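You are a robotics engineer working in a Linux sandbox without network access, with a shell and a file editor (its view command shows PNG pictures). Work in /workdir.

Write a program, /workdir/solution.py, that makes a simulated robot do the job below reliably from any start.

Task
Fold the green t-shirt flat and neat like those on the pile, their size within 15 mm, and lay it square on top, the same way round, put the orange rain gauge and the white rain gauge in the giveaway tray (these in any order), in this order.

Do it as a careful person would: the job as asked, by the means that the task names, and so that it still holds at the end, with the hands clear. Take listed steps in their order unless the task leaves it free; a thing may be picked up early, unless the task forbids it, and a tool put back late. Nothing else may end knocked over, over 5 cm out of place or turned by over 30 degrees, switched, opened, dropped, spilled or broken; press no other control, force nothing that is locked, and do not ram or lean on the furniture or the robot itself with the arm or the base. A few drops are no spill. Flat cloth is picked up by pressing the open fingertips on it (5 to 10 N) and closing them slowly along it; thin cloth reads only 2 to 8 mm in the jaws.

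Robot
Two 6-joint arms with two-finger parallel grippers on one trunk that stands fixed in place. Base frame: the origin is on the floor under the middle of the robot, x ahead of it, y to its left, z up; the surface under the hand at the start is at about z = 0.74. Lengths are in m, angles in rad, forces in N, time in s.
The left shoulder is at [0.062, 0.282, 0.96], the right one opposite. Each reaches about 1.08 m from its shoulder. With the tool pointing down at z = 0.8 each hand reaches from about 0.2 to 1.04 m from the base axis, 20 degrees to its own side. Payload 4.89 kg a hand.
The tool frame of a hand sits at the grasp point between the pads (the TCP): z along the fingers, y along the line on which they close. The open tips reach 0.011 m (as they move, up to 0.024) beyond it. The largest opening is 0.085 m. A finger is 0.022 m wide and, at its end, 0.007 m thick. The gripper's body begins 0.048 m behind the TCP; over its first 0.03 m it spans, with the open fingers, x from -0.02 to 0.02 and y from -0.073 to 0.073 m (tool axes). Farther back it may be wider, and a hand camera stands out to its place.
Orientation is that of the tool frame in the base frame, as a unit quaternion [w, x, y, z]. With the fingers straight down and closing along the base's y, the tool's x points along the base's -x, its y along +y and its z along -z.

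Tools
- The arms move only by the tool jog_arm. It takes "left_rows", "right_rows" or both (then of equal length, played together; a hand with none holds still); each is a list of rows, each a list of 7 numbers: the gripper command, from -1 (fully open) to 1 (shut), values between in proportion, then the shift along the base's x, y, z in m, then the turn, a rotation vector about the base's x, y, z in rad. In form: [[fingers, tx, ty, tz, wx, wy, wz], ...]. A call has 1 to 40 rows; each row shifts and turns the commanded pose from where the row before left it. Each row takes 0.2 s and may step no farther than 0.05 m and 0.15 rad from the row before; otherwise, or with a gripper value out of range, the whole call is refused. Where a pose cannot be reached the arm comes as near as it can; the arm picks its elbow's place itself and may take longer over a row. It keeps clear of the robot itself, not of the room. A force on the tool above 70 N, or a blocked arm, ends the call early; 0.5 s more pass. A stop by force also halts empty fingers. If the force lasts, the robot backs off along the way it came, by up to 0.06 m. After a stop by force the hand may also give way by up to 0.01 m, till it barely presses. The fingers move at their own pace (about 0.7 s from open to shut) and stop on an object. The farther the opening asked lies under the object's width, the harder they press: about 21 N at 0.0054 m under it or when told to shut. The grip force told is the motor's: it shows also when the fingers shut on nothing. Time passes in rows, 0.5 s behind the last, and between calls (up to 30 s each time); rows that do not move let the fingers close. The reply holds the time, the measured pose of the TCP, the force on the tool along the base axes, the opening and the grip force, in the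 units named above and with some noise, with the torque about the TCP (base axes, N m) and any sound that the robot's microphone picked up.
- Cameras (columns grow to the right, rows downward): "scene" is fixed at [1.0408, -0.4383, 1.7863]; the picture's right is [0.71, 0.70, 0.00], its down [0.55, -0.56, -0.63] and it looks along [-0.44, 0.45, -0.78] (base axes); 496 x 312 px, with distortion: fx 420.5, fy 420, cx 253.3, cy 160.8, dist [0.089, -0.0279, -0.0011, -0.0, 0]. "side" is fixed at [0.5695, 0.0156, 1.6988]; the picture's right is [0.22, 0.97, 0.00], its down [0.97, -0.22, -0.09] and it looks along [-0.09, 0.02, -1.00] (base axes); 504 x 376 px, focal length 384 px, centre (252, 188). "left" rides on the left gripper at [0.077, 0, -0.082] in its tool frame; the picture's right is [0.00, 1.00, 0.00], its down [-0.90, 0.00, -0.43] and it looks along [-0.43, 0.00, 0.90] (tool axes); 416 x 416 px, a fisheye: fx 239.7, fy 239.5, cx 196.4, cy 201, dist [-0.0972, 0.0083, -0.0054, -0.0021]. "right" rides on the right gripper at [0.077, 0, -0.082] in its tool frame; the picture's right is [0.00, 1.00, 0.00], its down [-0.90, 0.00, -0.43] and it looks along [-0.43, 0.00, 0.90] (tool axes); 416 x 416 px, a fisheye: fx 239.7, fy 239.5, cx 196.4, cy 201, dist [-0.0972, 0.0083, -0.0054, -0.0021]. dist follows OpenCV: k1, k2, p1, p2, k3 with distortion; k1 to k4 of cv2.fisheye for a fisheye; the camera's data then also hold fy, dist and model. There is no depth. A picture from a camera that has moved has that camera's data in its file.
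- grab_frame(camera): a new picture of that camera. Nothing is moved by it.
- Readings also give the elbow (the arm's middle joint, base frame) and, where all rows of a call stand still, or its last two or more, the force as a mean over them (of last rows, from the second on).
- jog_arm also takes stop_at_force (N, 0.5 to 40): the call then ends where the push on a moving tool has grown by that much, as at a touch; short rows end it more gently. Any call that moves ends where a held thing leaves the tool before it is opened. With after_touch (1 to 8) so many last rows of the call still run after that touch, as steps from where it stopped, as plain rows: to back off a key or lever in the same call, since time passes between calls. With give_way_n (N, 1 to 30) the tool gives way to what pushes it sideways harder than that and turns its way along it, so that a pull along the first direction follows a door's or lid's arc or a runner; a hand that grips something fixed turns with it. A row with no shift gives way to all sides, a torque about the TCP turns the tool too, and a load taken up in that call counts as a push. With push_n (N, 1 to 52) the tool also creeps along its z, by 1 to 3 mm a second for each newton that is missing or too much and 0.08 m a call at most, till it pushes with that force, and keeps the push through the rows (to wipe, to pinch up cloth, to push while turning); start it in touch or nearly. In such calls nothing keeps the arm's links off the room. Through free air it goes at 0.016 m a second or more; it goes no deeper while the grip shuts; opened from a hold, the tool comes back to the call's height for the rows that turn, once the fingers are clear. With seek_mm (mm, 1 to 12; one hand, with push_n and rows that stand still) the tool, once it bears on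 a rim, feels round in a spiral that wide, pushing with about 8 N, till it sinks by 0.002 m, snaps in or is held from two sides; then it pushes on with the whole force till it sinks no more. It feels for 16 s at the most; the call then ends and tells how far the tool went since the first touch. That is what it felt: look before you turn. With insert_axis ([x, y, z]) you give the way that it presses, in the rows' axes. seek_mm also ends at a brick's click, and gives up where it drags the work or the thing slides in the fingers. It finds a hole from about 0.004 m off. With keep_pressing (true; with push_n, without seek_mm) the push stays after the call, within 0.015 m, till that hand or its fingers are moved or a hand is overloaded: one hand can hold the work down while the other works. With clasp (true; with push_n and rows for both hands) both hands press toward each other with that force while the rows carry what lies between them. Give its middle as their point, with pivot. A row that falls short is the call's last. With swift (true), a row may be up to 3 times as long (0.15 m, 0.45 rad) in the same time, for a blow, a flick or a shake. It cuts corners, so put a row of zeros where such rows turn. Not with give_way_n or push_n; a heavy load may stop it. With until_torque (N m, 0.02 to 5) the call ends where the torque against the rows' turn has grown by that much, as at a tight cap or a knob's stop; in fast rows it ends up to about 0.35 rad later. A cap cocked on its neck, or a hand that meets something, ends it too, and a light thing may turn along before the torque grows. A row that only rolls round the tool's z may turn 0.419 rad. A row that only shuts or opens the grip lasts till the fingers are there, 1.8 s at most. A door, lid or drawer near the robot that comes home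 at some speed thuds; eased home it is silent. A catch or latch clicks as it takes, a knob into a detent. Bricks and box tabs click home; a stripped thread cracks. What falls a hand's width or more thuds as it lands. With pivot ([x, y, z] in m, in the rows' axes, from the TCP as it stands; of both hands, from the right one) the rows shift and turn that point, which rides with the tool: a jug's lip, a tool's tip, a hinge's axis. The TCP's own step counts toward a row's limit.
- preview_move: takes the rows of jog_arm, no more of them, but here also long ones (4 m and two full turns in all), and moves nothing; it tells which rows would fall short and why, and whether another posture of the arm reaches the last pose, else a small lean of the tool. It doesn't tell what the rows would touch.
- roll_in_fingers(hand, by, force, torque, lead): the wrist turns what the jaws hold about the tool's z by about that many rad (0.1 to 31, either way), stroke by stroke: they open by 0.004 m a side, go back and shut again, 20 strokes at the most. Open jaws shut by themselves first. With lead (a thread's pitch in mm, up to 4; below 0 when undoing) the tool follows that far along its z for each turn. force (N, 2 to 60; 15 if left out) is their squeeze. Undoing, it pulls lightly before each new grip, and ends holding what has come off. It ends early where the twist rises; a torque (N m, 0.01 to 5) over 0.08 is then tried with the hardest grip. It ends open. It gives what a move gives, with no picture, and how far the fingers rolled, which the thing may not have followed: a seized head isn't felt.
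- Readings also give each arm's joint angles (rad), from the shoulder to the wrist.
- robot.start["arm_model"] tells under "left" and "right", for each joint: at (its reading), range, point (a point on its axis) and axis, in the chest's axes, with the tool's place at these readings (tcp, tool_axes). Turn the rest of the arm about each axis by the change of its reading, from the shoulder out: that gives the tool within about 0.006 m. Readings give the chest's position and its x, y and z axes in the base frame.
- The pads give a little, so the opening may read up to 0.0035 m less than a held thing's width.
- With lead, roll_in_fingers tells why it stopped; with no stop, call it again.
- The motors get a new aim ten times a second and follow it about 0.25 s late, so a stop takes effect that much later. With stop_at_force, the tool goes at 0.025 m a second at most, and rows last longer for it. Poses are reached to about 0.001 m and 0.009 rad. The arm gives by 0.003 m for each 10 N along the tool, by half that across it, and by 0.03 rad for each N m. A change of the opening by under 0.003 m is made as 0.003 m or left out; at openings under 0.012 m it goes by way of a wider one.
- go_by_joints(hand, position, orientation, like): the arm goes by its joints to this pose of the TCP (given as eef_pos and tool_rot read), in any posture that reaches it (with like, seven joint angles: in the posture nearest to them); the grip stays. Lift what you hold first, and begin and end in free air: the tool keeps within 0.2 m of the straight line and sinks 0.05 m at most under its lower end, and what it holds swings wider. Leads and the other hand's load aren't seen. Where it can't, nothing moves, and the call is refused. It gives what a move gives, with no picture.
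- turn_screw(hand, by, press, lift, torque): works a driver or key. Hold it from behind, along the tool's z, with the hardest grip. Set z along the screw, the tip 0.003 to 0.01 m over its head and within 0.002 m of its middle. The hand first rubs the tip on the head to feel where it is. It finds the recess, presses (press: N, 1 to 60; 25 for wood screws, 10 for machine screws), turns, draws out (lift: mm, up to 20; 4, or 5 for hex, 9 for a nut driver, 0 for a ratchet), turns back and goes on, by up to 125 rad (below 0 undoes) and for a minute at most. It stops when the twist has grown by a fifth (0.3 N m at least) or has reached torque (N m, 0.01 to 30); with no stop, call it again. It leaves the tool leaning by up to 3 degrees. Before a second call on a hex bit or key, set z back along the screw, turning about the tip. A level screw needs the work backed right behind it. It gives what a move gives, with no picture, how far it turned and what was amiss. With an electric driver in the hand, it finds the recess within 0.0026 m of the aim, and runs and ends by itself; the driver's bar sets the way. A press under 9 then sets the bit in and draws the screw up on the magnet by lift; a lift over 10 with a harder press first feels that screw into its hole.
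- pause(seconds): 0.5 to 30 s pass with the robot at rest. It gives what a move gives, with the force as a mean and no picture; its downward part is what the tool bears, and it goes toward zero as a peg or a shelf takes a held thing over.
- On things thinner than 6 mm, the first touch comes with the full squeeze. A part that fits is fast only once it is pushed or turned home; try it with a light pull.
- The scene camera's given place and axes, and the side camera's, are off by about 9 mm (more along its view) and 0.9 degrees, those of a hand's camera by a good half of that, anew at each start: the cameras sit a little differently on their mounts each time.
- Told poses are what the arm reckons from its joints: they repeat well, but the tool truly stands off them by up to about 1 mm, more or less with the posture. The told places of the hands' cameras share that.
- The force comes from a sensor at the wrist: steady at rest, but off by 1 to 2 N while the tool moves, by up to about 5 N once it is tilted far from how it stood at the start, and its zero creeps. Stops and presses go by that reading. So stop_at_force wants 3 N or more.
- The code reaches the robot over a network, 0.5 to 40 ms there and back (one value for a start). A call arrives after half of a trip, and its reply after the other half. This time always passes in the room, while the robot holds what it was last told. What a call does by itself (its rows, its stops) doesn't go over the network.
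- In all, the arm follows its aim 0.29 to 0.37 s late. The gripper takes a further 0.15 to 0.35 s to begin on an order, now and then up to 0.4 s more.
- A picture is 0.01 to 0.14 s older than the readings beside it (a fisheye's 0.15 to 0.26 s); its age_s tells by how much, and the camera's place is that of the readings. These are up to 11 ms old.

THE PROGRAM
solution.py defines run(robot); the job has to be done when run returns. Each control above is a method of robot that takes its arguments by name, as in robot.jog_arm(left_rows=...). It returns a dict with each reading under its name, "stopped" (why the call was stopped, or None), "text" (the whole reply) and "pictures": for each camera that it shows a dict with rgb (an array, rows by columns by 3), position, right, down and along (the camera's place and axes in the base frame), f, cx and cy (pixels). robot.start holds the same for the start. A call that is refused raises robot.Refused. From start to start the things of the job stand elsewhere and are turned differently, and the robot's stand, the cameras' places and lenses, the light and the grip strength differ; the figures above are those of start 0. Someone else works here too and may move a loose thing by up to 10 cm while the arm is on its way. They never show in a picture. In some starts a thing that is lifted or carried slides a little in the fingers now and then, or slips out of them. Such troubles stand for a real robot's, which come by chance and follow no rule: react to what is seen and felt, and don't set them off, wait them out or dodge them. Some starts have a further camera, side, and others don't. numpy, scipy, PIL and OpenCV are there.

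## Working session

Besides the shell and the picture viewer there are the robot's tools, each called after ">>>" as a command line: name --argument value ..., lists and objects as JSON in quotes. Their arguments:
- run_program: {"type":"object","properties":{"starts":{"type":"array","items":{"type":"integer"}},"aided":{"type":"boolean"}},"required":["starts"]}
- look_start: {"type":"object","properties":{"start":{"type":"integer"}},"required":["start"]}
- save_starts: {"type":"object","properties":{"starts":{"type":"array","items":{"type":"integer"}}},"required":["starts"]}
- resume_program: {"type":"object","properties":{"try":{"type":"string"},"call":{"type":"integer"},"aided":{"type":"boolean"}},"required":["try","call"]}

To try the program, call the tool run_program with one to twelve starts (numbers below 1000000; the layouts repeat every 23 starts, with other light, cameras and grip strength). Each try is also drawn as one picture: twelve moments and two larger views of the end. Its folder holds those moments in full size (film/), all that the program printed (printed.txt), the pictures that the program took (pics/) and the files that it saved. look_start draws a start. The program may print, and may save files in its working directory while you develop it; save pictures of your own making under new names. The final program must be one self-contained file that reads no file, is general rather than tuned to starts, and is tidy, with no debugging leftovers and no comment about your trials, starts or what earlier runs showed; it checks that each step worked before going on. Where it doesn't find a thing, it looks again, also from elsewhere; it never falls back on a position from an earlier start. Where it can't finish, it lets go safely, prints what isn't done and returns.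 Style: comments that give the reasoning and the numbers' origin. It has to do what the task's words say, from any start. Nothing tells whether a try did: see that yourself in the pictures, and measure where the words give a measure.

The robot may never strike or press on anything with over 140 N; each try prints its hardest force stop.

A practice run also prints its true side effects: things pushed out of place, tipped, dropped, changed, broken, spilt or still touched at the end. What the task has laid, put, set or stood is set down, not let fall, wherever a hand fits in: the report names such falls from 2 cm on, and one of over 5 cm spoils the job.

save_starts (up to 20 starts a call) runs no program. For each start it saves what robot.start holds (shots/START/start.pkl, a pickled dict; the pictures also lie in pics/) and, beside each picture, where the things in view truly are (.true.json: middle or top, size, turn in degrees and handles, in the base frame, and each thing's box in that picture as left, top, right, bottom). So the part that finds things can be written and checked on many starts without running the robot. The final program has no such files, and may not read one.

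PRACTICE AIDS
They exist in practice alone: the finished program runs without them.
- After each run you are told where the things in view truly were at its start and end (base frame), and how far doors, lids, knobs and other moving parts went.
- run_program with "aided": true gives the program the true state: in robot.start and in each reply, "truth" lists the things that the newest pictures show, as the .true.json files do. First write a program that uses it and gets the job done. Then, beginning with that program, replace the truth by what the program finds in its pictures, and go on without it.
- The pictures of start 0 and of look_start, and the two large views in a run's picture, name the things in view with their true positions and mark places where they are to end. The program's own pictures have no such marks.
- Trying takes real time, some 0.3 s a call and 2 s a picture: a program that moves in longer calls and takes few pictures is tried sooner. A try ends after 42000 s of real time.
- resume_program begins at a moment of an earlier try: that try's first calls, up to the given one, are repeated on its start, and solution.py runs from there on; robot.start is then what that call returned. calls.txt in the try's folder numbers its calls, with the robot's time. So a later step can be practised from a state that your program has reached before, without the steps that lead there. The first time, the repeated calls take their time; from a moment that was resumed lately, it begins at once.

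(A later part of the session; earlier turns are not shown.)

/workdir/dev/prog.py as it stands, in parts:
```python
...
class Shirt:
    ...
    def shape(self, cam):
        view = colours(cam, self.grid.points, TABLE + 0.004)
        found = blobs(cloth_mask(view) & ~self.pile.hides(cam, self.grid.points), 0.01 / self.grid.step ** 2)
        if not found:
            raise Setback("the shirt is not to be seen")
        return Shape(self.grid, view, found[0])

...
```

```bash
cd /workdir && for s in 88 74 53; do echo == $s; grep -E "SETBACK|FLAW|RESULT|OUTLINE|HALF|Once|Not done|CRASH|Error|PILE|SLIDE|both gauges" runs/025_start$s/log.txt | cut -c1-260; done
```

```text
== 88
PILE 0.927-0.691j 0.325 err ('0.001-0.000j', '-0.006') home None lowest [('0.003+0.002j', -2.0)]
PILE 0.927-0.691j 0.323 err ('0.001+0.000j', '-0.008') home None lowest [('0.003+0.002j', -2.0)]
HALF ok below 0.042 bow 0.0019 skew -0.014 [0.247 0.25  0.253 0.252]
PILE 0.928-0.690j 0.327 err ('0.002+0.001j', '-0.005') home None lowest [('0.003+0.002j', -2.0)]
HALF ok below 0.042 bow 0.0019 skew -0.014 [0.247 0.25  0.253 0.252]
SLIDE to 0.861-0.250j -0.40
PILE 0.855-0.261j -0.393 err ('0.001+0.000j', '-0.009') home ('0.928-0.690j', '0.327') lowest [('-0.004-0.011j', -1.0)]
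HALF ok below 0.042 bow 0.0015 skew -0.015 [0.245 0.249 0.252 0.25 ]
FLAW None
RESULT laid corners [ 0.13 +0.111j -0.113+0.106j -0.136-0.1j    0.088-0.108j] sides [0.223 0.243 0.208 0.224] own [0.126+0.094j 0.068-0.009j 0.   +0.034j 0.015-0.018j 0.108+0.005j] top 0.836 pile seen True
OUTLINE x -0.136 0.126 y -0.108 0.114 letters ('-0.078+0.008j', '-0.030') mark -0.024+0.005j
PILE 0.855-0.261j -0.392 err ('0.001+0.000j', '-0.008') home ('0.928-0.690j', '0.327') lowest [('-0.004-0.011j', -1.0)]
PILE 0.892-0.642j 0.229 err ('0.001-0.001j', '-0.050') home ('0.928-0.690j', '0.327') lowest [('0.001+0.004j', -1.0)]
PILE 0.921-0.703j 0.244 err ('0.002-0.001j', '-0.087') home ('0.928-0.690j', '0.327') lowest [('0.000+0.002j', -1.0)]
RESULT home corners [ 0.089-0.109j  0.126+0.114j -0.112+0.106j -0.135-0.101j] sides [0.225 0.226 0.239 0.209] own [0.125+0.096j 0.069-0.009j 0.001+0.033j 0.016-0.018j 0.109+0.005j] top 0.836 pile seen True
OUTLINE x -0.133 0.126 y -0.108 0.117 letters ('-0.078+0.008j', '-0.033') mark -0.024+0.005j
The shirt is on the pile and both gauges are in the tray.
== 74
PILE 0.936-0.557j -0.054 err ('0.005+0.003j', '-0.001') home None lowest [('-0.001-0.005j', -2.0)]
PILE 0.931-0.559j -0.053 err ('0.000+0.001j', '-0.000') home None lowest [('-0.001-0.005j', -2.0)]
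HALF ok below 0.041 bow 0.0019 skew -0.014 [0.243 0.25  0.248 0.246]
PILE 0.932-0.559j -0.054 err ('0.001+0.001j', '-0.002') home None lowest [('-0.001-0.005j', -2.0)]
HALF ok below 0.041 bow 0.0019 skew -0.014 [0.243 0.25  0.248 0.246]
SLIDE to 0.862-0.219j -0.30
PILE 0.861-0.230j -0.297 err ('0.000+0.001j', '-0.000') home ('0.932-0.559j', '-0.054') lowest [('0.036-0.104j', 3.0)]
HALF ok below 0.041 bow 0.0016 skew -0.007 [0.243 0.248 0.248 0.246]
FLAW it sticks out
RESULT laid corners [ 0.12 +0.097j -0.115+0.096j -0.137-0.099j  0.101-0.107j] sides [0.205 0.235 0.196 0.238] own [0.104+0.044j 0.008-0.043j 0.024+0.017j 0.03 -0.021j 0.126+0.003j] top 0.847 pile seen True
OUTLINE x -0.141 0.127 y -0.172 0.112 letters ('-0.073+0.003j', '0.003') mark -0.016+0.002j
Once more: it sticks out
PILE 0.866-0.186j -0.075 err ('0.015+0.023j', '0.152') home ('0.932-0.559j', '-0.054') lowest [('0.015-0.122j', 5.0)]
PILE 0.915-0.498j -0.094 err ('0.014+0.012j', '-0.042') home ('0.932-0.559j', '-0.054') lowest [('-0.017-0.013j', -4.0)]
PILE 0.921-0.565j -0.091 err ('0.015+0.010j', '-0.056') home ('0.932-0.559j', '-0.054') lowest [('-0.017-0.012j', -4.0)]
SETBACK ('the shirt is not to be seen',) halve>look>shape
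SETBACK ('the shirt is not to be seen',) halve>look>shape
SETBACK ('the shirt is not to be seen',) halve>look>shape
SETBACK ('the shirt is not to be seen',) halve>look>shape
SETBACK ('the shirt is not to be seen',) halve>look>shape
SETBACK ('the shirt is not to be seen',) halve>look>shape
SETBACK ('the shirt is not to be seen',) halve>look>shape
SETBACK ('the shirt is not to be seen',) halve>look>shape
SETBACK ('the shirt is not to be seen',) halve>look>shape
SETBACK ('the shirt is not to be seen',) halve>look
PILE 0.920-0.565j -0.091 err ('0.014+0.010j', '-0.057') home ('0.932-0.559j', '-0.054') lowest [('-0.017-0.012j', -4.0)]
Not done: the shirt is not to be seen; the shirt is not on the pile, so the gauges were not put in the tray
== 53
PILE 0.593-0.579j -0.362 err ('-0.003+0.003j', '-0.013') home None lowest [('-0.002-0.002j', -2.0)]
PILE 0.596-0.582j -0.354 err ('0.000+0.000j', '-0.005') home None lowest [('-0.002-0.002j', -2.0)]
HALF ok below 0.039 bow 0.0020 skew -0.001 [0.238 0.24  0.244 0.239]
PILE 0.596-0.582j -0.352 err ('0.000+0.000j', '-0.003') home None lowest [('-0.002-0.002j', -2.0)]
HALF ok below 0.039 bow 0.0020 skew -0.001 [0.238 0.24  0.244 0.239]
SLIDE to 0.620-0.382j -0.40
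PILE 0.619-0.390j -0.415 err ('-0.000+0.001j', '0.003') home ('0.596-0.582j', '-0.352') lowest [('-0.002+0.000j', -1.0)]
HALF ok below 0.039 bow 0.0016 skew 0.000 [0.238 0.24  0.243 0.239]
FLAW None
RESULT laid corners [ 0.117+0.112j -0.116+0.109j -0.136-0.097j  0.101-0.089j] sides [0.202 0.233 0.207 0.237] own [ 0.118+0.084j  0.065+0.008j -0.012+0.043j  0.015-0.028j  0.105+0.001j] top 0.832 pile seen True
OUTLINE x -0.136 0.113 y -0.106 0.115 letters ('-0.085+0.006j', '-0.035') mark -0.028+0.003j
PILE 0.620-0.390j -0.412 err ('0.001+0.001j', '0.007') home ('0.596-0.582j', '-0.352') lowest [('-0.002+0.000j', -1.0)]
PILE 0.583-0.579j -0.356 err ('-0.001+0.000j', '-0.007') home ('0.596-0.582j', '-0.352') lowest [('-0.001-0.001j', 0.0)]
RESULT home corners [ 0.117+0.113j -0.115+0.109j -0.136-0.097j  0.101-0.089j] sides [0.202 0.232 0.208 0.237] own [ 0.117+0.084j  0.065+0.009j -0.012+0.042j  0.015-0.029j  0.104-0.j   ] top 0.831 pile seen True
OUTLINE x -0.136 0.114 y -0.106 0.115 letters ('-0.085+0.006j', '-0.041') mark -0.028+0.003j
The shirt is on the pile and both gauges are in the tray.
```

```bash
cd /workdir && for s in 71 68 50; do echo == $s; grep -E "SETBACK|FLAW|OUTLINE|HALF|Not done|CRASH|Error|PILE|SLIDE|both gauges|STOP .*70" runs/025_start$s/log.txt | sed -e 's/ home (.*) lowest/ low/' | cut -c1-170; done
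```

```text
== 71
PILE 0.857-0.696j -0.475 err ('-0.004-0.002j', '-0.003') home None lowest [('-0.003+0.002j', -2.0)]
PILE 0.862-0.693j -0.473 err ('0.001+0.001j', '-0.002') home None lowest [('-0.003+0.002j', -2.0)]
SETBACK ('the load slipped out of the fingers',) set_aside>carry_gauge
HALF ok below 0.035 bow 0.0007 skew -0.006 [0.249 0.251 0.25  0.241]
PILE 0.862-0.693j -0.473 err ('0.001+0.001j', '-0.001') home None lowest [('-0.003+0.002j', -2.0)]
HALF ok below 0.035 bow 0.0007 skew -0.006 [0.249 0.251 0.25  0.241]
SLIDE to 0.848-0.253j -0.40
PILE 0.848-0.262j -0.411 err ('0.000+0.001j', '0.008') low [('0.006-0.017j', -1.0)]
HALF ok below 0.035 bow 0.0006 skew -0.006 [0.249 0.251 0.249 0.24 ]
FLAW it sticks out
OUTLINE x -0.142 0.118 y -0.107 0.112 letters ('-0.093+0.004j', '-0.035') mark -0.038+0.002j
SETBACK ('the shirt is not to be seen',) take_off_pile>shape
PILE 0.848-0.263j -0.413 err ('0.000+0.000j', '0.006') low [('0.006-0.017j', -1.0)]
PILE 0.761-0.622j -0.440 err ('0.001+0.001j', '0.014') low [('0.006-0.007j', 0.0)]
PILE 0.863-0.671j -0.301 err ('0.001+0.001j', '0.013') low [('0.010-0.012j', 0.0)]
PILE 0.861-0.697j -0.322 err ('0.001+0.000j', '-0.008') low [('0.009-0.013j', -1.0)]
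SETBACK ('no free sleeve shows beside the hem',) halve>shake_out
SETBACK ('the shirt hung short, so it was not held by a corner',) halve>shake_out>lay_by_diagonal
HALF no below 0.029 bow 0.0021 skew 0.030 [0.248 0.253 0.259 0.258]
HALF ok below 0.041 bow 0.0013 skew -0.039 [0.243 0.245 0.25  0.248]
PILE 0.861-0.697j -0.317 err ('0.001+0.000j', '-0.002') low [('0.009-0.013j', -1.0)]
HALF ok below 0.041 bow 0.0013 skew -0.039 [0.243 0.245 0.25  0.248]
SLIDE to 0.848-0.253j -0.40
PILE 0.849-0.260j -0.398 err ('0.001+0.001j', '0.038') low [('0.044-0.104j', 2.0)]
HALF ok below 0.040 bow 0.0020 skew -0.042 [0.241 0.244 0.249 0.248]
FLAW it is creased
OUTLINE x -0.156 0.134 y -0.179 0.102 letters None mark -0.037+0.026j
  jog#378 t=770.1 take_off_pile>pinch>travel L [0.748 0.419 1.04 ] 0.0300 R [ 0.733 -0.383  0.805] 0.0338 F 1 9 STOP stopped in row 9 (right hand): the force on the tool 
SETBACK ('stopped in row 9 (right hand): the force on the tool passed its limit at 70 N (the readings are from after the stop); the commanded pose is now the measured one
PILE 0.861-0.221j -0.322 err ('0.002+0.028j', '0.044') low [('0.038-0.116j', 0.0)]
PILE 0.788-0.615j -0.439 err ('0.013+0.040j', '0.068') low [('0.010+0.008j', 1.0)]
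PILE 0.874-0.669j -0.450 err ('0.015+0.037j', '0.039') low [('-0.008+0.013j', -2.0)]
PILE 0.871-0.686j -0.427 err ('0.014+0.038j', '0.027') low [('-0.008+0.013j', -1.0)]
CRASH Traceback (most recent call last):
    if G.arms.state['clock']>G.opt.get('clock',1e9): raise TimeoutError
TimeoutError
== 68
PILE 0.802-0.724j -0.320 err ('-0.001-0.001j', '0.011') home None lowest [('-0.001-0.003j', -1.0)]
PILE 0.804-0.723j -0.326 err ('0.001+0.000j', '0.005') home None lowest [('-0.001-0.003j', -1.0)]
HALF ok below 0.040 bow 0.0007 skew -0.023 [0.24  0.243 0.244 0.243]
PILE 0.804-0.722j -0.326 err ('0.001+0.001j', '0.006') home None lowest [('-0.001-0.003j', -1.0)]
HALF ok below 0.040 bow 0.0007 skew -0.023 [0.24  0.243 0.244 0.243]
SLIDE to 0.808-0.282j -0.40
PILE 0.809-0.294j -0.400 err ('0.001-0.000j', '0.001') low [('-0.002-0.001j', -1.0)]
HALF ok below 0.040 bow 0.0009 skew -0.027 [0.239 0.242 0.244 0.243]
FLAW it sticks out
OUTLINE x -0.138 0.118 y -0.109 0.112 letters ('-0.083+0.007j', '-0.044') mark -0.028+0.004j
SETBACK ('the shirt is not to be seen',) take_off_pile>shape
PILE 0.809-0.294j -0.400 err ('0.001+0.000j', '0.001') low [('-0.002-0.001j', -1.0)]
PILE 0.750-0.673j -0.358 err ('0.000+0.001j', '-0.008') low [('-0.002+0.005j', 0.0)]
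PILE 0.818-0.696j -0.215 err ('0.001+0.001j', '-0.005') low [('0.002-0.003j', 0.0)]
PILE 0.806-0.729j -0.273 err ('0.001+0.001j', '-0.011') low [('0.002-0.000j', 0.0)]
SETBACK ('the shirt hung short, so it was not held by a corner',) halve>shake_out>lay_by_diagonal
HALF no below 0.045 bow 0.0036 skew 0.101 [0.232 0.242 0.255 0.254]
SETBACK ('a pose is out of reach',) halve>lay_by_hem>hang
HALF ok below 0.041 bow 0.0011 skew 0.001 [0.245 0.244 0.244 0.242]
PILE 0.807-0.729j -0.269 err ('0.002+0.001j', '-0.008') low [('0.002-0.000j', 0.0)]
HALF ok below 0.041 bow 0.0011 skew 0.001 [0.245 0.244 0.244 0.242]
SLIDE to 0.808-0.282j -0.40
PILE 0.810-0.286j -0.376 err ('0.001+0.001j', '0.042') low [('0.032-0.111j', 3.0)]
HALF ok below 0.041 bow 0.0014 skew 0.001 [0.246 0.244 0.245 0.244]
FLAW it does not lie square
OUTLINE x -0.147 0.128 y -0.187 0.105 letters ('-0.091+0.025j', '-0.083') mark -0.038+0.022j
PILE 0.803-0.236j -0.212 err ('-0.005+0.021j', '0.050') low [('0.022-0.136j', 4.0)]
PILE 0.784-0.630j -0.338 err ('0.003+0.047j', '-0.024') low [('-0.005-0.007j', 2.0)]
PILE 0.775-0.696j -0.323 err ('0.003+0.051j', '-0.008') low [('-0.005-0.008j', 2.0)]
PILE 0.799-0.706j -0.321 err ('0.002+0.051j', '-0.024') low [('-0.004-0.007j', 2.0)]
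PILE 0.800-0.706j -0.317 err ('0.003+0.051j', '-0.020') low [('-0.004-0.007j', 2.0)]
PILE 0.799-0.706j -0.317 err ('0.002+0.051j', '-0.021') low [('-0.004-0.007j', 2.0)]
PILE 0.799-0.707j -0.320 err ('0.002+0.050j', '-0.024') low [('-0.004-0.007j', 2.0)]
PILE 0.799-0.706j -0.314 err ('0.002+0.051j', '-0.017') low [('-0.004-0.007j', 2.0)]
SETBACK ('the shirt is not to be seen',) halve>look>shape
SETBACK ('the shirt is not to be seen',) halve>look>shape
SETBACK ('the shirt is not to be seen',) halve>look>shape
SETBACK ('the shirt is not to be seen',) halve>look>shape
SETBACK ('the shirt is not to be seen',) halve>look>shape
SETBACK ('the shirt is not to be seen',) halve>look>shape
SETBACK ('the shirt is not to be seen',) halve>look>shape
SETBACK ('the shirt is not to be seen',) halve>look>shape
SETBACK ('the shirt is not to be seen',) halve>look>shape
SETBACK ('the shirt is not to be seen',) halve>look
PILE 0.799-0.707j -0.325 err ('0.002+0.050j', '-0.028') low [('-0.004-0.007j', 2.0)]
PILE 0.800-0.706j -0.317 err ('0.003+0.051j', '-0.021') low [('-0.004-0.007j', 2.0)]
PILE 0.799-0.705j -0.317 err ('0.002+0.052j', '-0.020') low [('-0.004-0.007j', 2.0)]
PILE 0.799-0.706j -0.316 err ('0.002+0.051j', '-0.019') low [('-0.004-0.007j', 2.0)]
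PILE 0.799-0.707j -0.315 err ('0.002+0.050j', '-0.018') low [('-0.004-0.007j', 2.0)]
Not done: the shirt is not to be seen; the shirt is not on the pile, so the gauges were not put in the tray
== 50
PILE 0.702-0.654j -0.325 err ('0.010-0.000j', '0.006') home None lowest [('-0.001-0.003j', -1.0)]
PILE 0.694-0.654j -0.323 err ('0.002+0.000j', '0.008') home None lowest [('-0.001-0.003j', -1.0)]
HALF ok below 0.040 bow 0.0022 skew -0.004 [0.243 0.246 0.251 0.249]
PILE 0.693-0.654j -0.322 err ('0.001+0.000j', '0.010') home None lowest [('-0.001-0.003j', -1.0)]
HALF ok below 0.040 bow 0.0022 skew -0.004 [0.243 0.246 0.251 0.249]
SLIDE to 0.693-0.354j -0.40
PILE 0.694-0.364j -0.414 err ('0.001+0.001j', '0.005') low [('0.027-0.079j', 0.0)]
HALF ok below 0.041 bow 0.0024 skew -0.004 [0.244 0.246 0.251 0.248]
FLAW it sticks out
OUTLINE x -0.134 0.122 y -0.156 0.116 letters ('-0.087+0.005j', '-0.043') mark -0.031+0.001j
SETBACK ('the shirt is not to be seen',) take_off_pile>shape
PILE 0.694-0.364j -0.410 err ('0.001+0.000j', '0.009') low [('0.027-0.080j', 0.0)]
PILE 0.659-0.594j -0.269 err ('0.001+0.001j', '0.010') low [('0.011-0.019j', -1.0)]
PILE 0.699-0.599j -0.177 err ('0.001+0.001j', '-0.003') low [('0.012-0.022j', -2.0)]
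PILE 0.695-0.655j -0.276 err ('0.001+0.000j', '0.004') low [('0.012-0.018j', -1.0)]
HALF ok below 0.042 bow 0.0007 skew 0.010 [0.237 0.245 0.249 0.235]
PILE 0.695-0.654j -0.279 err ('0.001+0.001j', '0.000') low [('0.013-0.018j', -1.0)]
HALF ok below 0.042 bow 0.0007 skew 0.010 [0.237 0.245 0.249 0.235]
SLIDE to 0.693-0.354j -0.40
PILE 0.694-0.364j -0.406 err ('0.001-0.000j', '-0.005') low [('0.012-0.015j', -1.0)]
HALF ok below 0.042 bow 0.0007 skew 0.010 [0.237 0.245 0.25  0.234]
FLAW it sticks out
OUTLINE x -0.140 0.114 y -0.109 0.113 letters ('-0.086+0.003j', '-0.044') mark -0.030-0.000j
SETBACK ('the shirt is not to be seen',) take_off_pile>shape
PILE 0.694-0.364j -0.405 err ('0.001-0.000j', '-0.004') low [('0.012-0.015j', -1.0)]
PILE 0.651-0.610j -0.304 err ('0.001+0.000j', '0.010') low [('0.015-0.017j', 1.0)]
PILE 0.704-0.620j -0.180 err ('0.001-0.000j', '-0.005') low [('0.015-0.021j', 0.0)]
PILE 0.694-0.654j -0.260 err ('0.002+0.001j', '0.002') low [('0.016-0.018j', 1.0)]
SETBACK ('the shirt is not to be seen',) halve>shake_out>lay_by_diagonal>shape
SETBACK ('the shirt hung short, so it was not held by a corner',) halve>shake_out>lay_by_diagonal
SETBACK ('no free sleeve shows beside the hem',) halve>shake_out
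SETBACK ('the shirt hung short, so it was not held by a corner',) halve>shake_out>lay_by_diagonal
SETBACK ('no free sleeve shows beside the hem',) halve>shake_out
CRASH Traceback (most recent call last):
    if G.arms.state['clock']>G.opt.get('clock',1e9): raise TimeoutError
TimeoutError
```

```bash
cd /workdir && cat tmp/mont.py | head -20; ls runs/025_start88 | tr '\n' ' '; python tmp/mont.py 4 380 runs/025_start*/v*_laid.png; grep -h -E "RESULT laid|OUTLINE" runs/024_start*/log.txt | grep -A1 "RESULT laid" | grep -v '^--' | cut -c1-130
```

```text
import sys,cv2,numpy as np,glob,os
def mont(files,out,cols=3,S=620):
    ims=[]
    for f in files:
        im=cv2.imread(f) if isinstance(f,str) else f
        k=min(S/im.shape[1],S/im.shape[0]); im=cv2.resize(im,None,fx=k,fy=k,interpolation=cv2.INTER_CUBIC if k>1 else cv2.INTER_AREA)
        if isinstance(f,str): cv2.putText(im,os.path.basename(f)[:-4],(3,14),0,0.5,(0,0,255),1)
        ims.append(im)
    rows=[]
    for i in range(0,len(ims),cols):
        H=max(m.shape[0] for m in ims[i:i+cols]); r=np.zeros((H,S*cols,3),np.uint8)
        for j,m in enumerate(ims[i:i+cols]): r[:m.shape[0],j*S:j*S+m.shape[1]]=m[:,:S]
        rows.append(r)
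    cv2.imwrite(out,np.vstack(rows))
if __name__=='__main__':
    mont(sys.argv[3:],'/workdir/tmp/m.png',int(sys.argv[1]),int(sys.argv[2]))
c01_look.pkl c02_halve.pkl c03_lay_by_diagonal.pkl c04_lay_by_diagonal.pkl c05_halve.pkl c06_halve.pkl c07_halve.pkl c08_lay_on_pile.pkl c09_laid.pkl c11_home.pkl calls.txt film film.png hang141_scene.png hang142_side.png log.txt o10.pkl pics printed.txt solution.py v01_look.png v02_halve.png v03_lay_by_diagonal.png v04_lay_by_diagonal.png v05_halve.png v06_halve.png v07_halve.png v08_lay_on_pile.png v09_laid.png v10_oblique.png v11_home.png RESULT laid corners [ 0.123+0.107j -0.124+0.101j -0.124-0.095j  0.113-0.082j] sides [0.189 0.247 0.196 0.237] own [0.124+0.06j  0.
OUTLINE x -0.128 0.119 y -0.099 0.109 letters ('-0.086+0.005j', '0.034') mark -0.030+0.007j
RESULT laid corners [ 0.125+0.11j  -0.128+0.1j   -0.119-0.097j  0.121-0.092j] sides [0.202 0.253 0.197 0.241] own [ 0.123+0.054j  
OUTLINE x -0.130 0.124 y -0.101 0.111 letters ('-0.092+0.004j', '0.026') mark -0.035+0.006j
RESULT laid corners [ 0.105+0.101j -0.118+0.107j -0.15 -0.067j  0.105-0.1j  ] sides [0.201 0.223 0.177 0.257] own [0.101+0.058j 0.
OUTLINE x -0.157 0.119 y -0.099 0.111 letters ('-0.075+0.006j', '0.050') mark -0.017+0.009j
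RESULT laid corners [ 0.118+0.113j -0.121+0.106j -0.126-0.099j  0.098-0.1j  ] sides [0.214 0.239 0.205 0.224] own [ 0.12 +0.066j  
OUTLINE x -0.127 0.120 y -0.101 0.111 letters ('-0.079+0.008j', '0.044') mark -0.022+0.010j
RESULT laid corners [ 0.102-0.096j  0.12 +0.098j -0.114+0.103j -0.122-0.089j] sides [0.224 0.195 0.234 0.192] own [0.108+0.041j 0.
OUTLINE x -0.122 0.126 y -0.104 0.111 letters ('-0.077+0.004j', '0.027') mark -0.020+0.006j
RESULT laid corners [ 0.116-0.088j  0.116+0.104j -0.117+0.108j -0.119-0.089j] sides [0.235 0.191 0.233 0.197] own [0.112+0.037j 0.
OUTLINE x -0.125 0.123 y -0.096 0.108 letters ('-0.081+0.005j', '0.016') mark -0.026+0.006j
```

View /workdir/tmp/m.png

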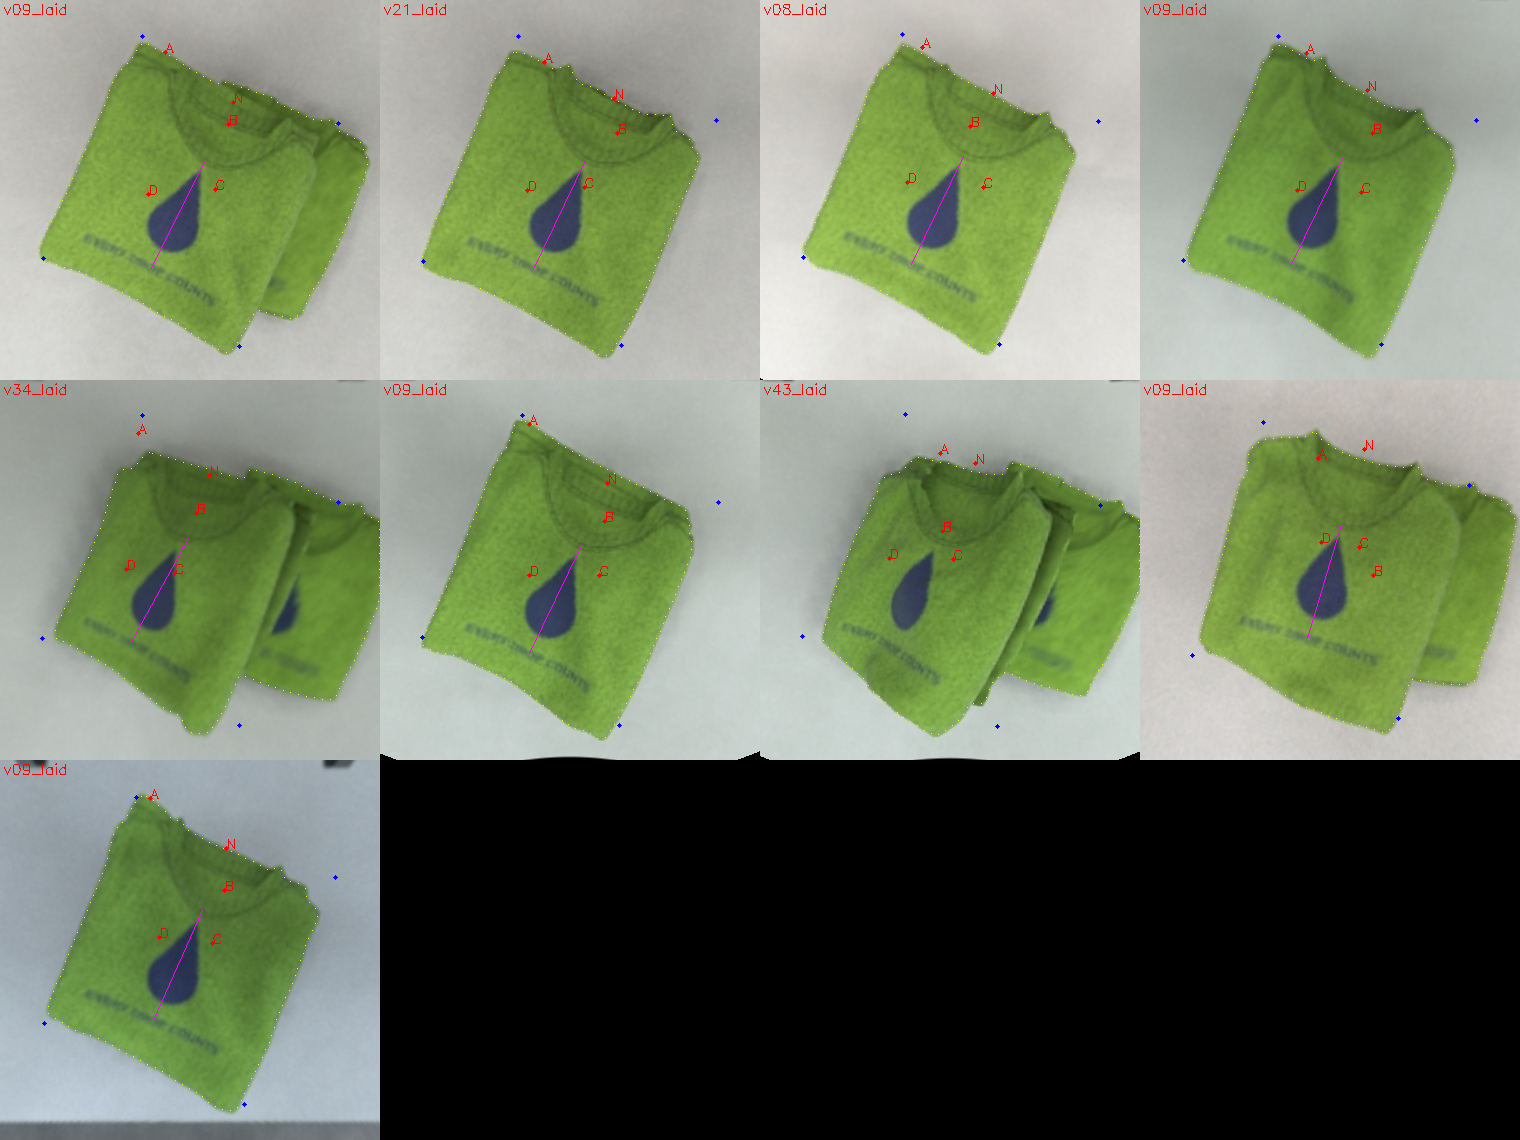

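```bash
cd /workdir && python - <<'E'
import pickle,glob
cam,t,p,_=pickle.load(open(glob.glob('runs/025_start74/c09_laid.pkl')[0],'rb'))
print(p); print({k:v for k,v in t.items()})
E
python tmp/mont.py 4 480 runs/025_start74/v10_oblique.png runs/025_start50/v10_oblique.png runs/025_start68/v35_oblique.png runs/025_start53/v10_oblique.png; grep -A4 SLIDE runs/025_start*/log.txt | grep -E "slide " | cut -c1-220 | awk '{print $1,$3,$(NF-7),$(NF-6),$(NF-5),$(NF-4),$(NF-3),$NF}'
```

```text
{'name': 'folded green t-shirt', 'centre': [0.861, -0.231, 0.792], 'size': [0.215, 0.244, 0.021], 'yaw': -107.0, 'tilt': 0, 'foot_top_z': [0.781, 0.802]}
{'name': 'green t-shirt', 'centre': [0.847, -0.234, 0.815], 'corners': [[1.004, -0.173, 0.797], [0.779, -0.106, 0.818], [0.701, -0.286, 0.828], [0.926, -0.363, 0.805]], 'top_z': 0.847, 'own_corners': [[0.973, -0.219, 0.804], [0.856, -0.274, 0.809], [0.889, -0.222, 0.803], [0.884, -0.26, 0.81]], 'lies_open': 0.32, 'neck': [0.982, -0.265, 0.806]}
runs/025_start50/log.txt- t=185.9 [ 0.665 -0.355 0.806] 0.0864 17
runs/025_start50/log.txt- t=187.1 held thing left the tool; p
runs/025_start50/log.txt- t=188.1 [ 0.665 -0.354 0.907] 0.0847 1
runs/025_start50/log.txt- t=376.0 [ 0.665 -0.354 0.806] 0.0868 18
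runs/025_start50/log.txt- t=377.1 held thing left the tool; p
runs/025_start50/log.txt- t=378.0 [ 0.665 -0.354 0.906] 0.0851 1
runs/025_start53/log.txt- t=178.2 [ 0.59 -0.383 0.806] 0.0869 18
runs/025_start53/log.txt- t=179.5 0.589 -0.38 0.9 ] 0.0852 1
runs/025_start68/log.txt- t=192.3 [ 0.78 -0.283 0.806] 0.0867 16
runs/025_start68/log.txt- t=193.3 held thing left the tool; p
runs/025_start68/log.txt- t=194.2 [ 0.78 -0.282 0.906] 0.0853 1
runs/025_start68/log.txt- t=577.8 [ 0.78 -0.281 0.806] 0.0860 15
runs/025_start68/log.txt- t=579.0 0.779 -0.278 0.9 ] 0.0853 1
runs/025_start71/log.txt- t=202.8 [ 0.818 -0.259 0.807] 0.0863 16
runs/025_start71/log.txt- t=203.9 held thing left the tool; p
runs/025_start71/log.txt- t=204.8 [ 0.818 -0.258 0.907] 0.0851 1
runs/025_start71/log.txt- t=732.5 [ 0.819 -0.254 0.807] 0.0863 17
runs/025_start71/log.txt- t=733.8 [ 0.817 -0.25 0.899] 0.0851 1
runs/025_start74/log.txt- t=185.2 [ 0.834 -0.214 0.806] 0.0856 17
runs/025_start74/log.txt- t=186.5 [ 0.832 -0.211 0.898] 0.0853 1
runs/025_start88/log.txt- t=178.7 [ 0.839 -0.234 0.806] 0.0864 16
runs/025_start88/log.txt- t=179.9 [ 0.838 -0.231 0.899] 0.0852 1[ WARN:0@0.021] global loadsave.cpp:275 findDecoder imread_('runs/025_start53/v10_oblique.png'): can't open/read file: check file path/integrity
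Traceback (most recent call last):
  File "/workdir/tmp/mont.py", line 16, in <module>
    mont(sys.argv[3:],'/workdir/tmp/m.png',int(sys.argv[1]),int(sys.argv[2]))
    ~~~~^^^^^^^^^^^^^^^^^^^^^^^^^^^^^^^^^^^^^^^^^^^^^^^^^^^^^^^^^^^^^^^^^^^^^
  File "/workdir/tmp/mont.py", line 6, in mont
    k=min(S/im.shape[1],S/im.shape[0]); im=cv2.resize(im,None,fx=k,fy=k,interpolation=cv2.INTER_CUBIC if k>1 else cv2.INTER_AREA)
            ^^^^^^^^
AttributeError: 'NoneType' object has no attribute 'shape'
```

View /workdir/tmp/m.png

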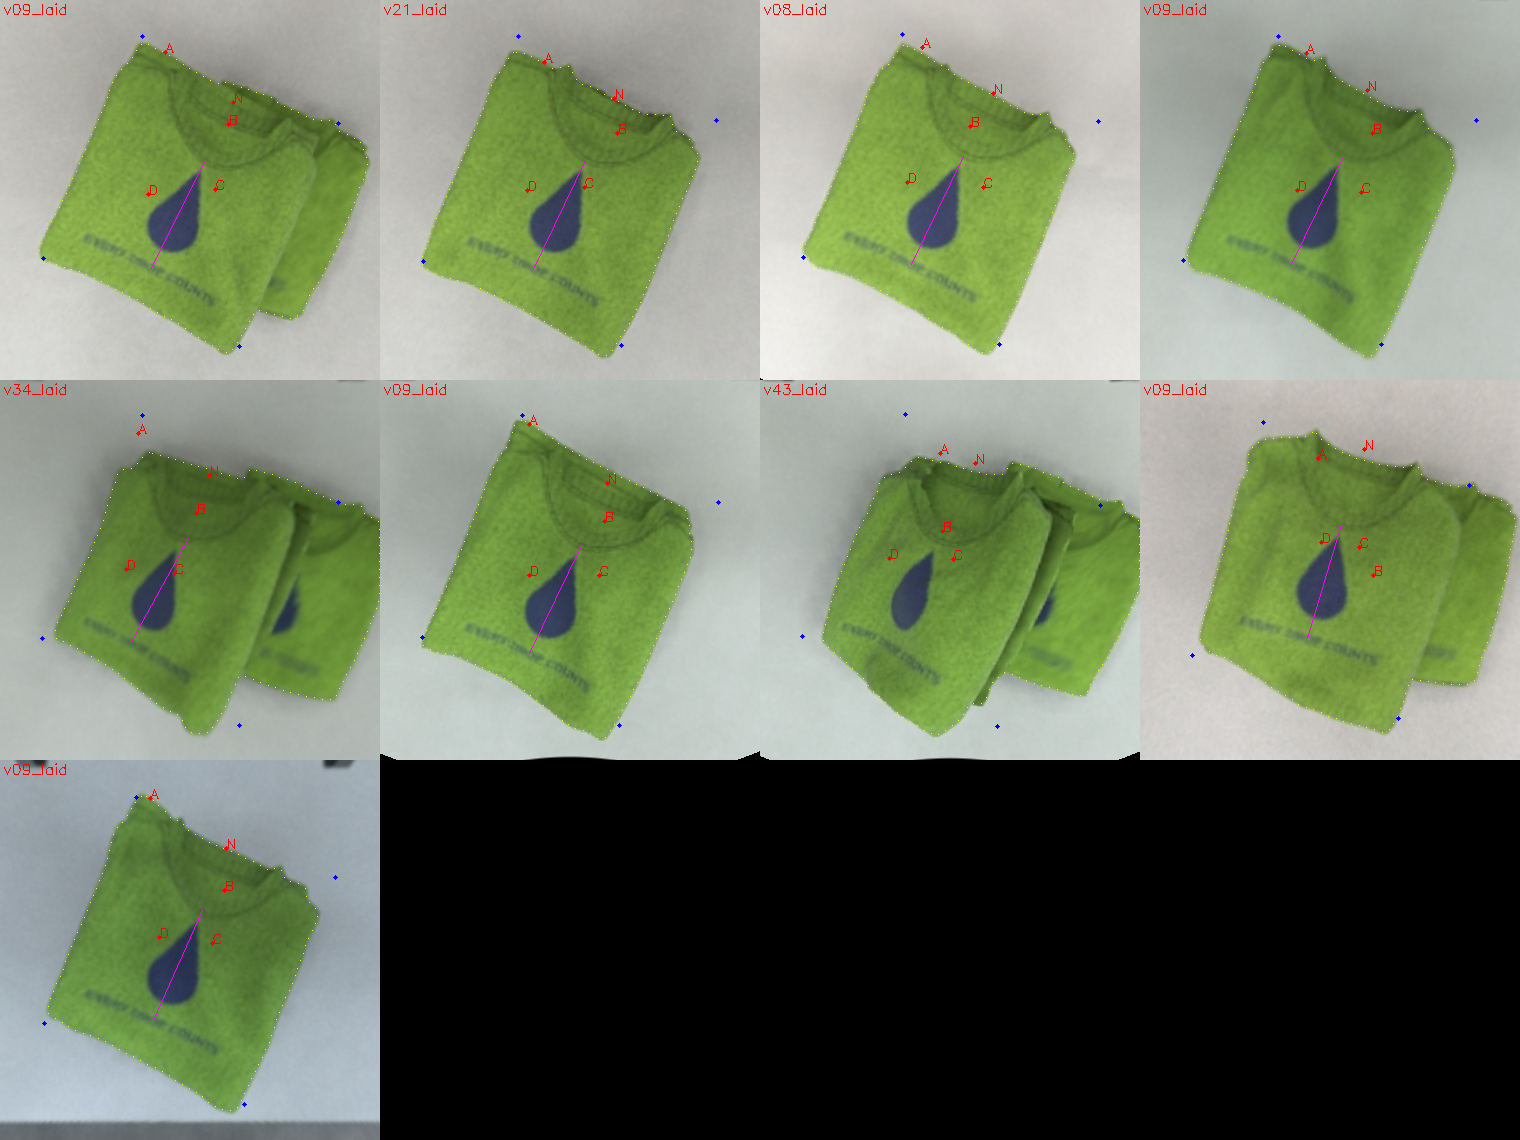

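```bash
cd /workdir && python tmp/mont.py 3 560 runs/025_start74/v10_oblique.png runs/025_start50/v10_oblique.png runs/025_start53/v09_oblique.png && python - <<'E'
import cv2,numpy as np
ims=[cv2.imread(f) for f in ['runs/025_start74/v10_oblique.png','runs/025_start50/v10_oblique.png','runs/025_start53/v09_oblique.png']]
H=max(i.shape[0] for i in ims)
cv2.imwrite('tmp/m.png',np.hstack([np.pad(i,((0,H-i.shape[0]),(0,0),(0,0))) for i in ims])); print(H)
E
```

```text
600
```

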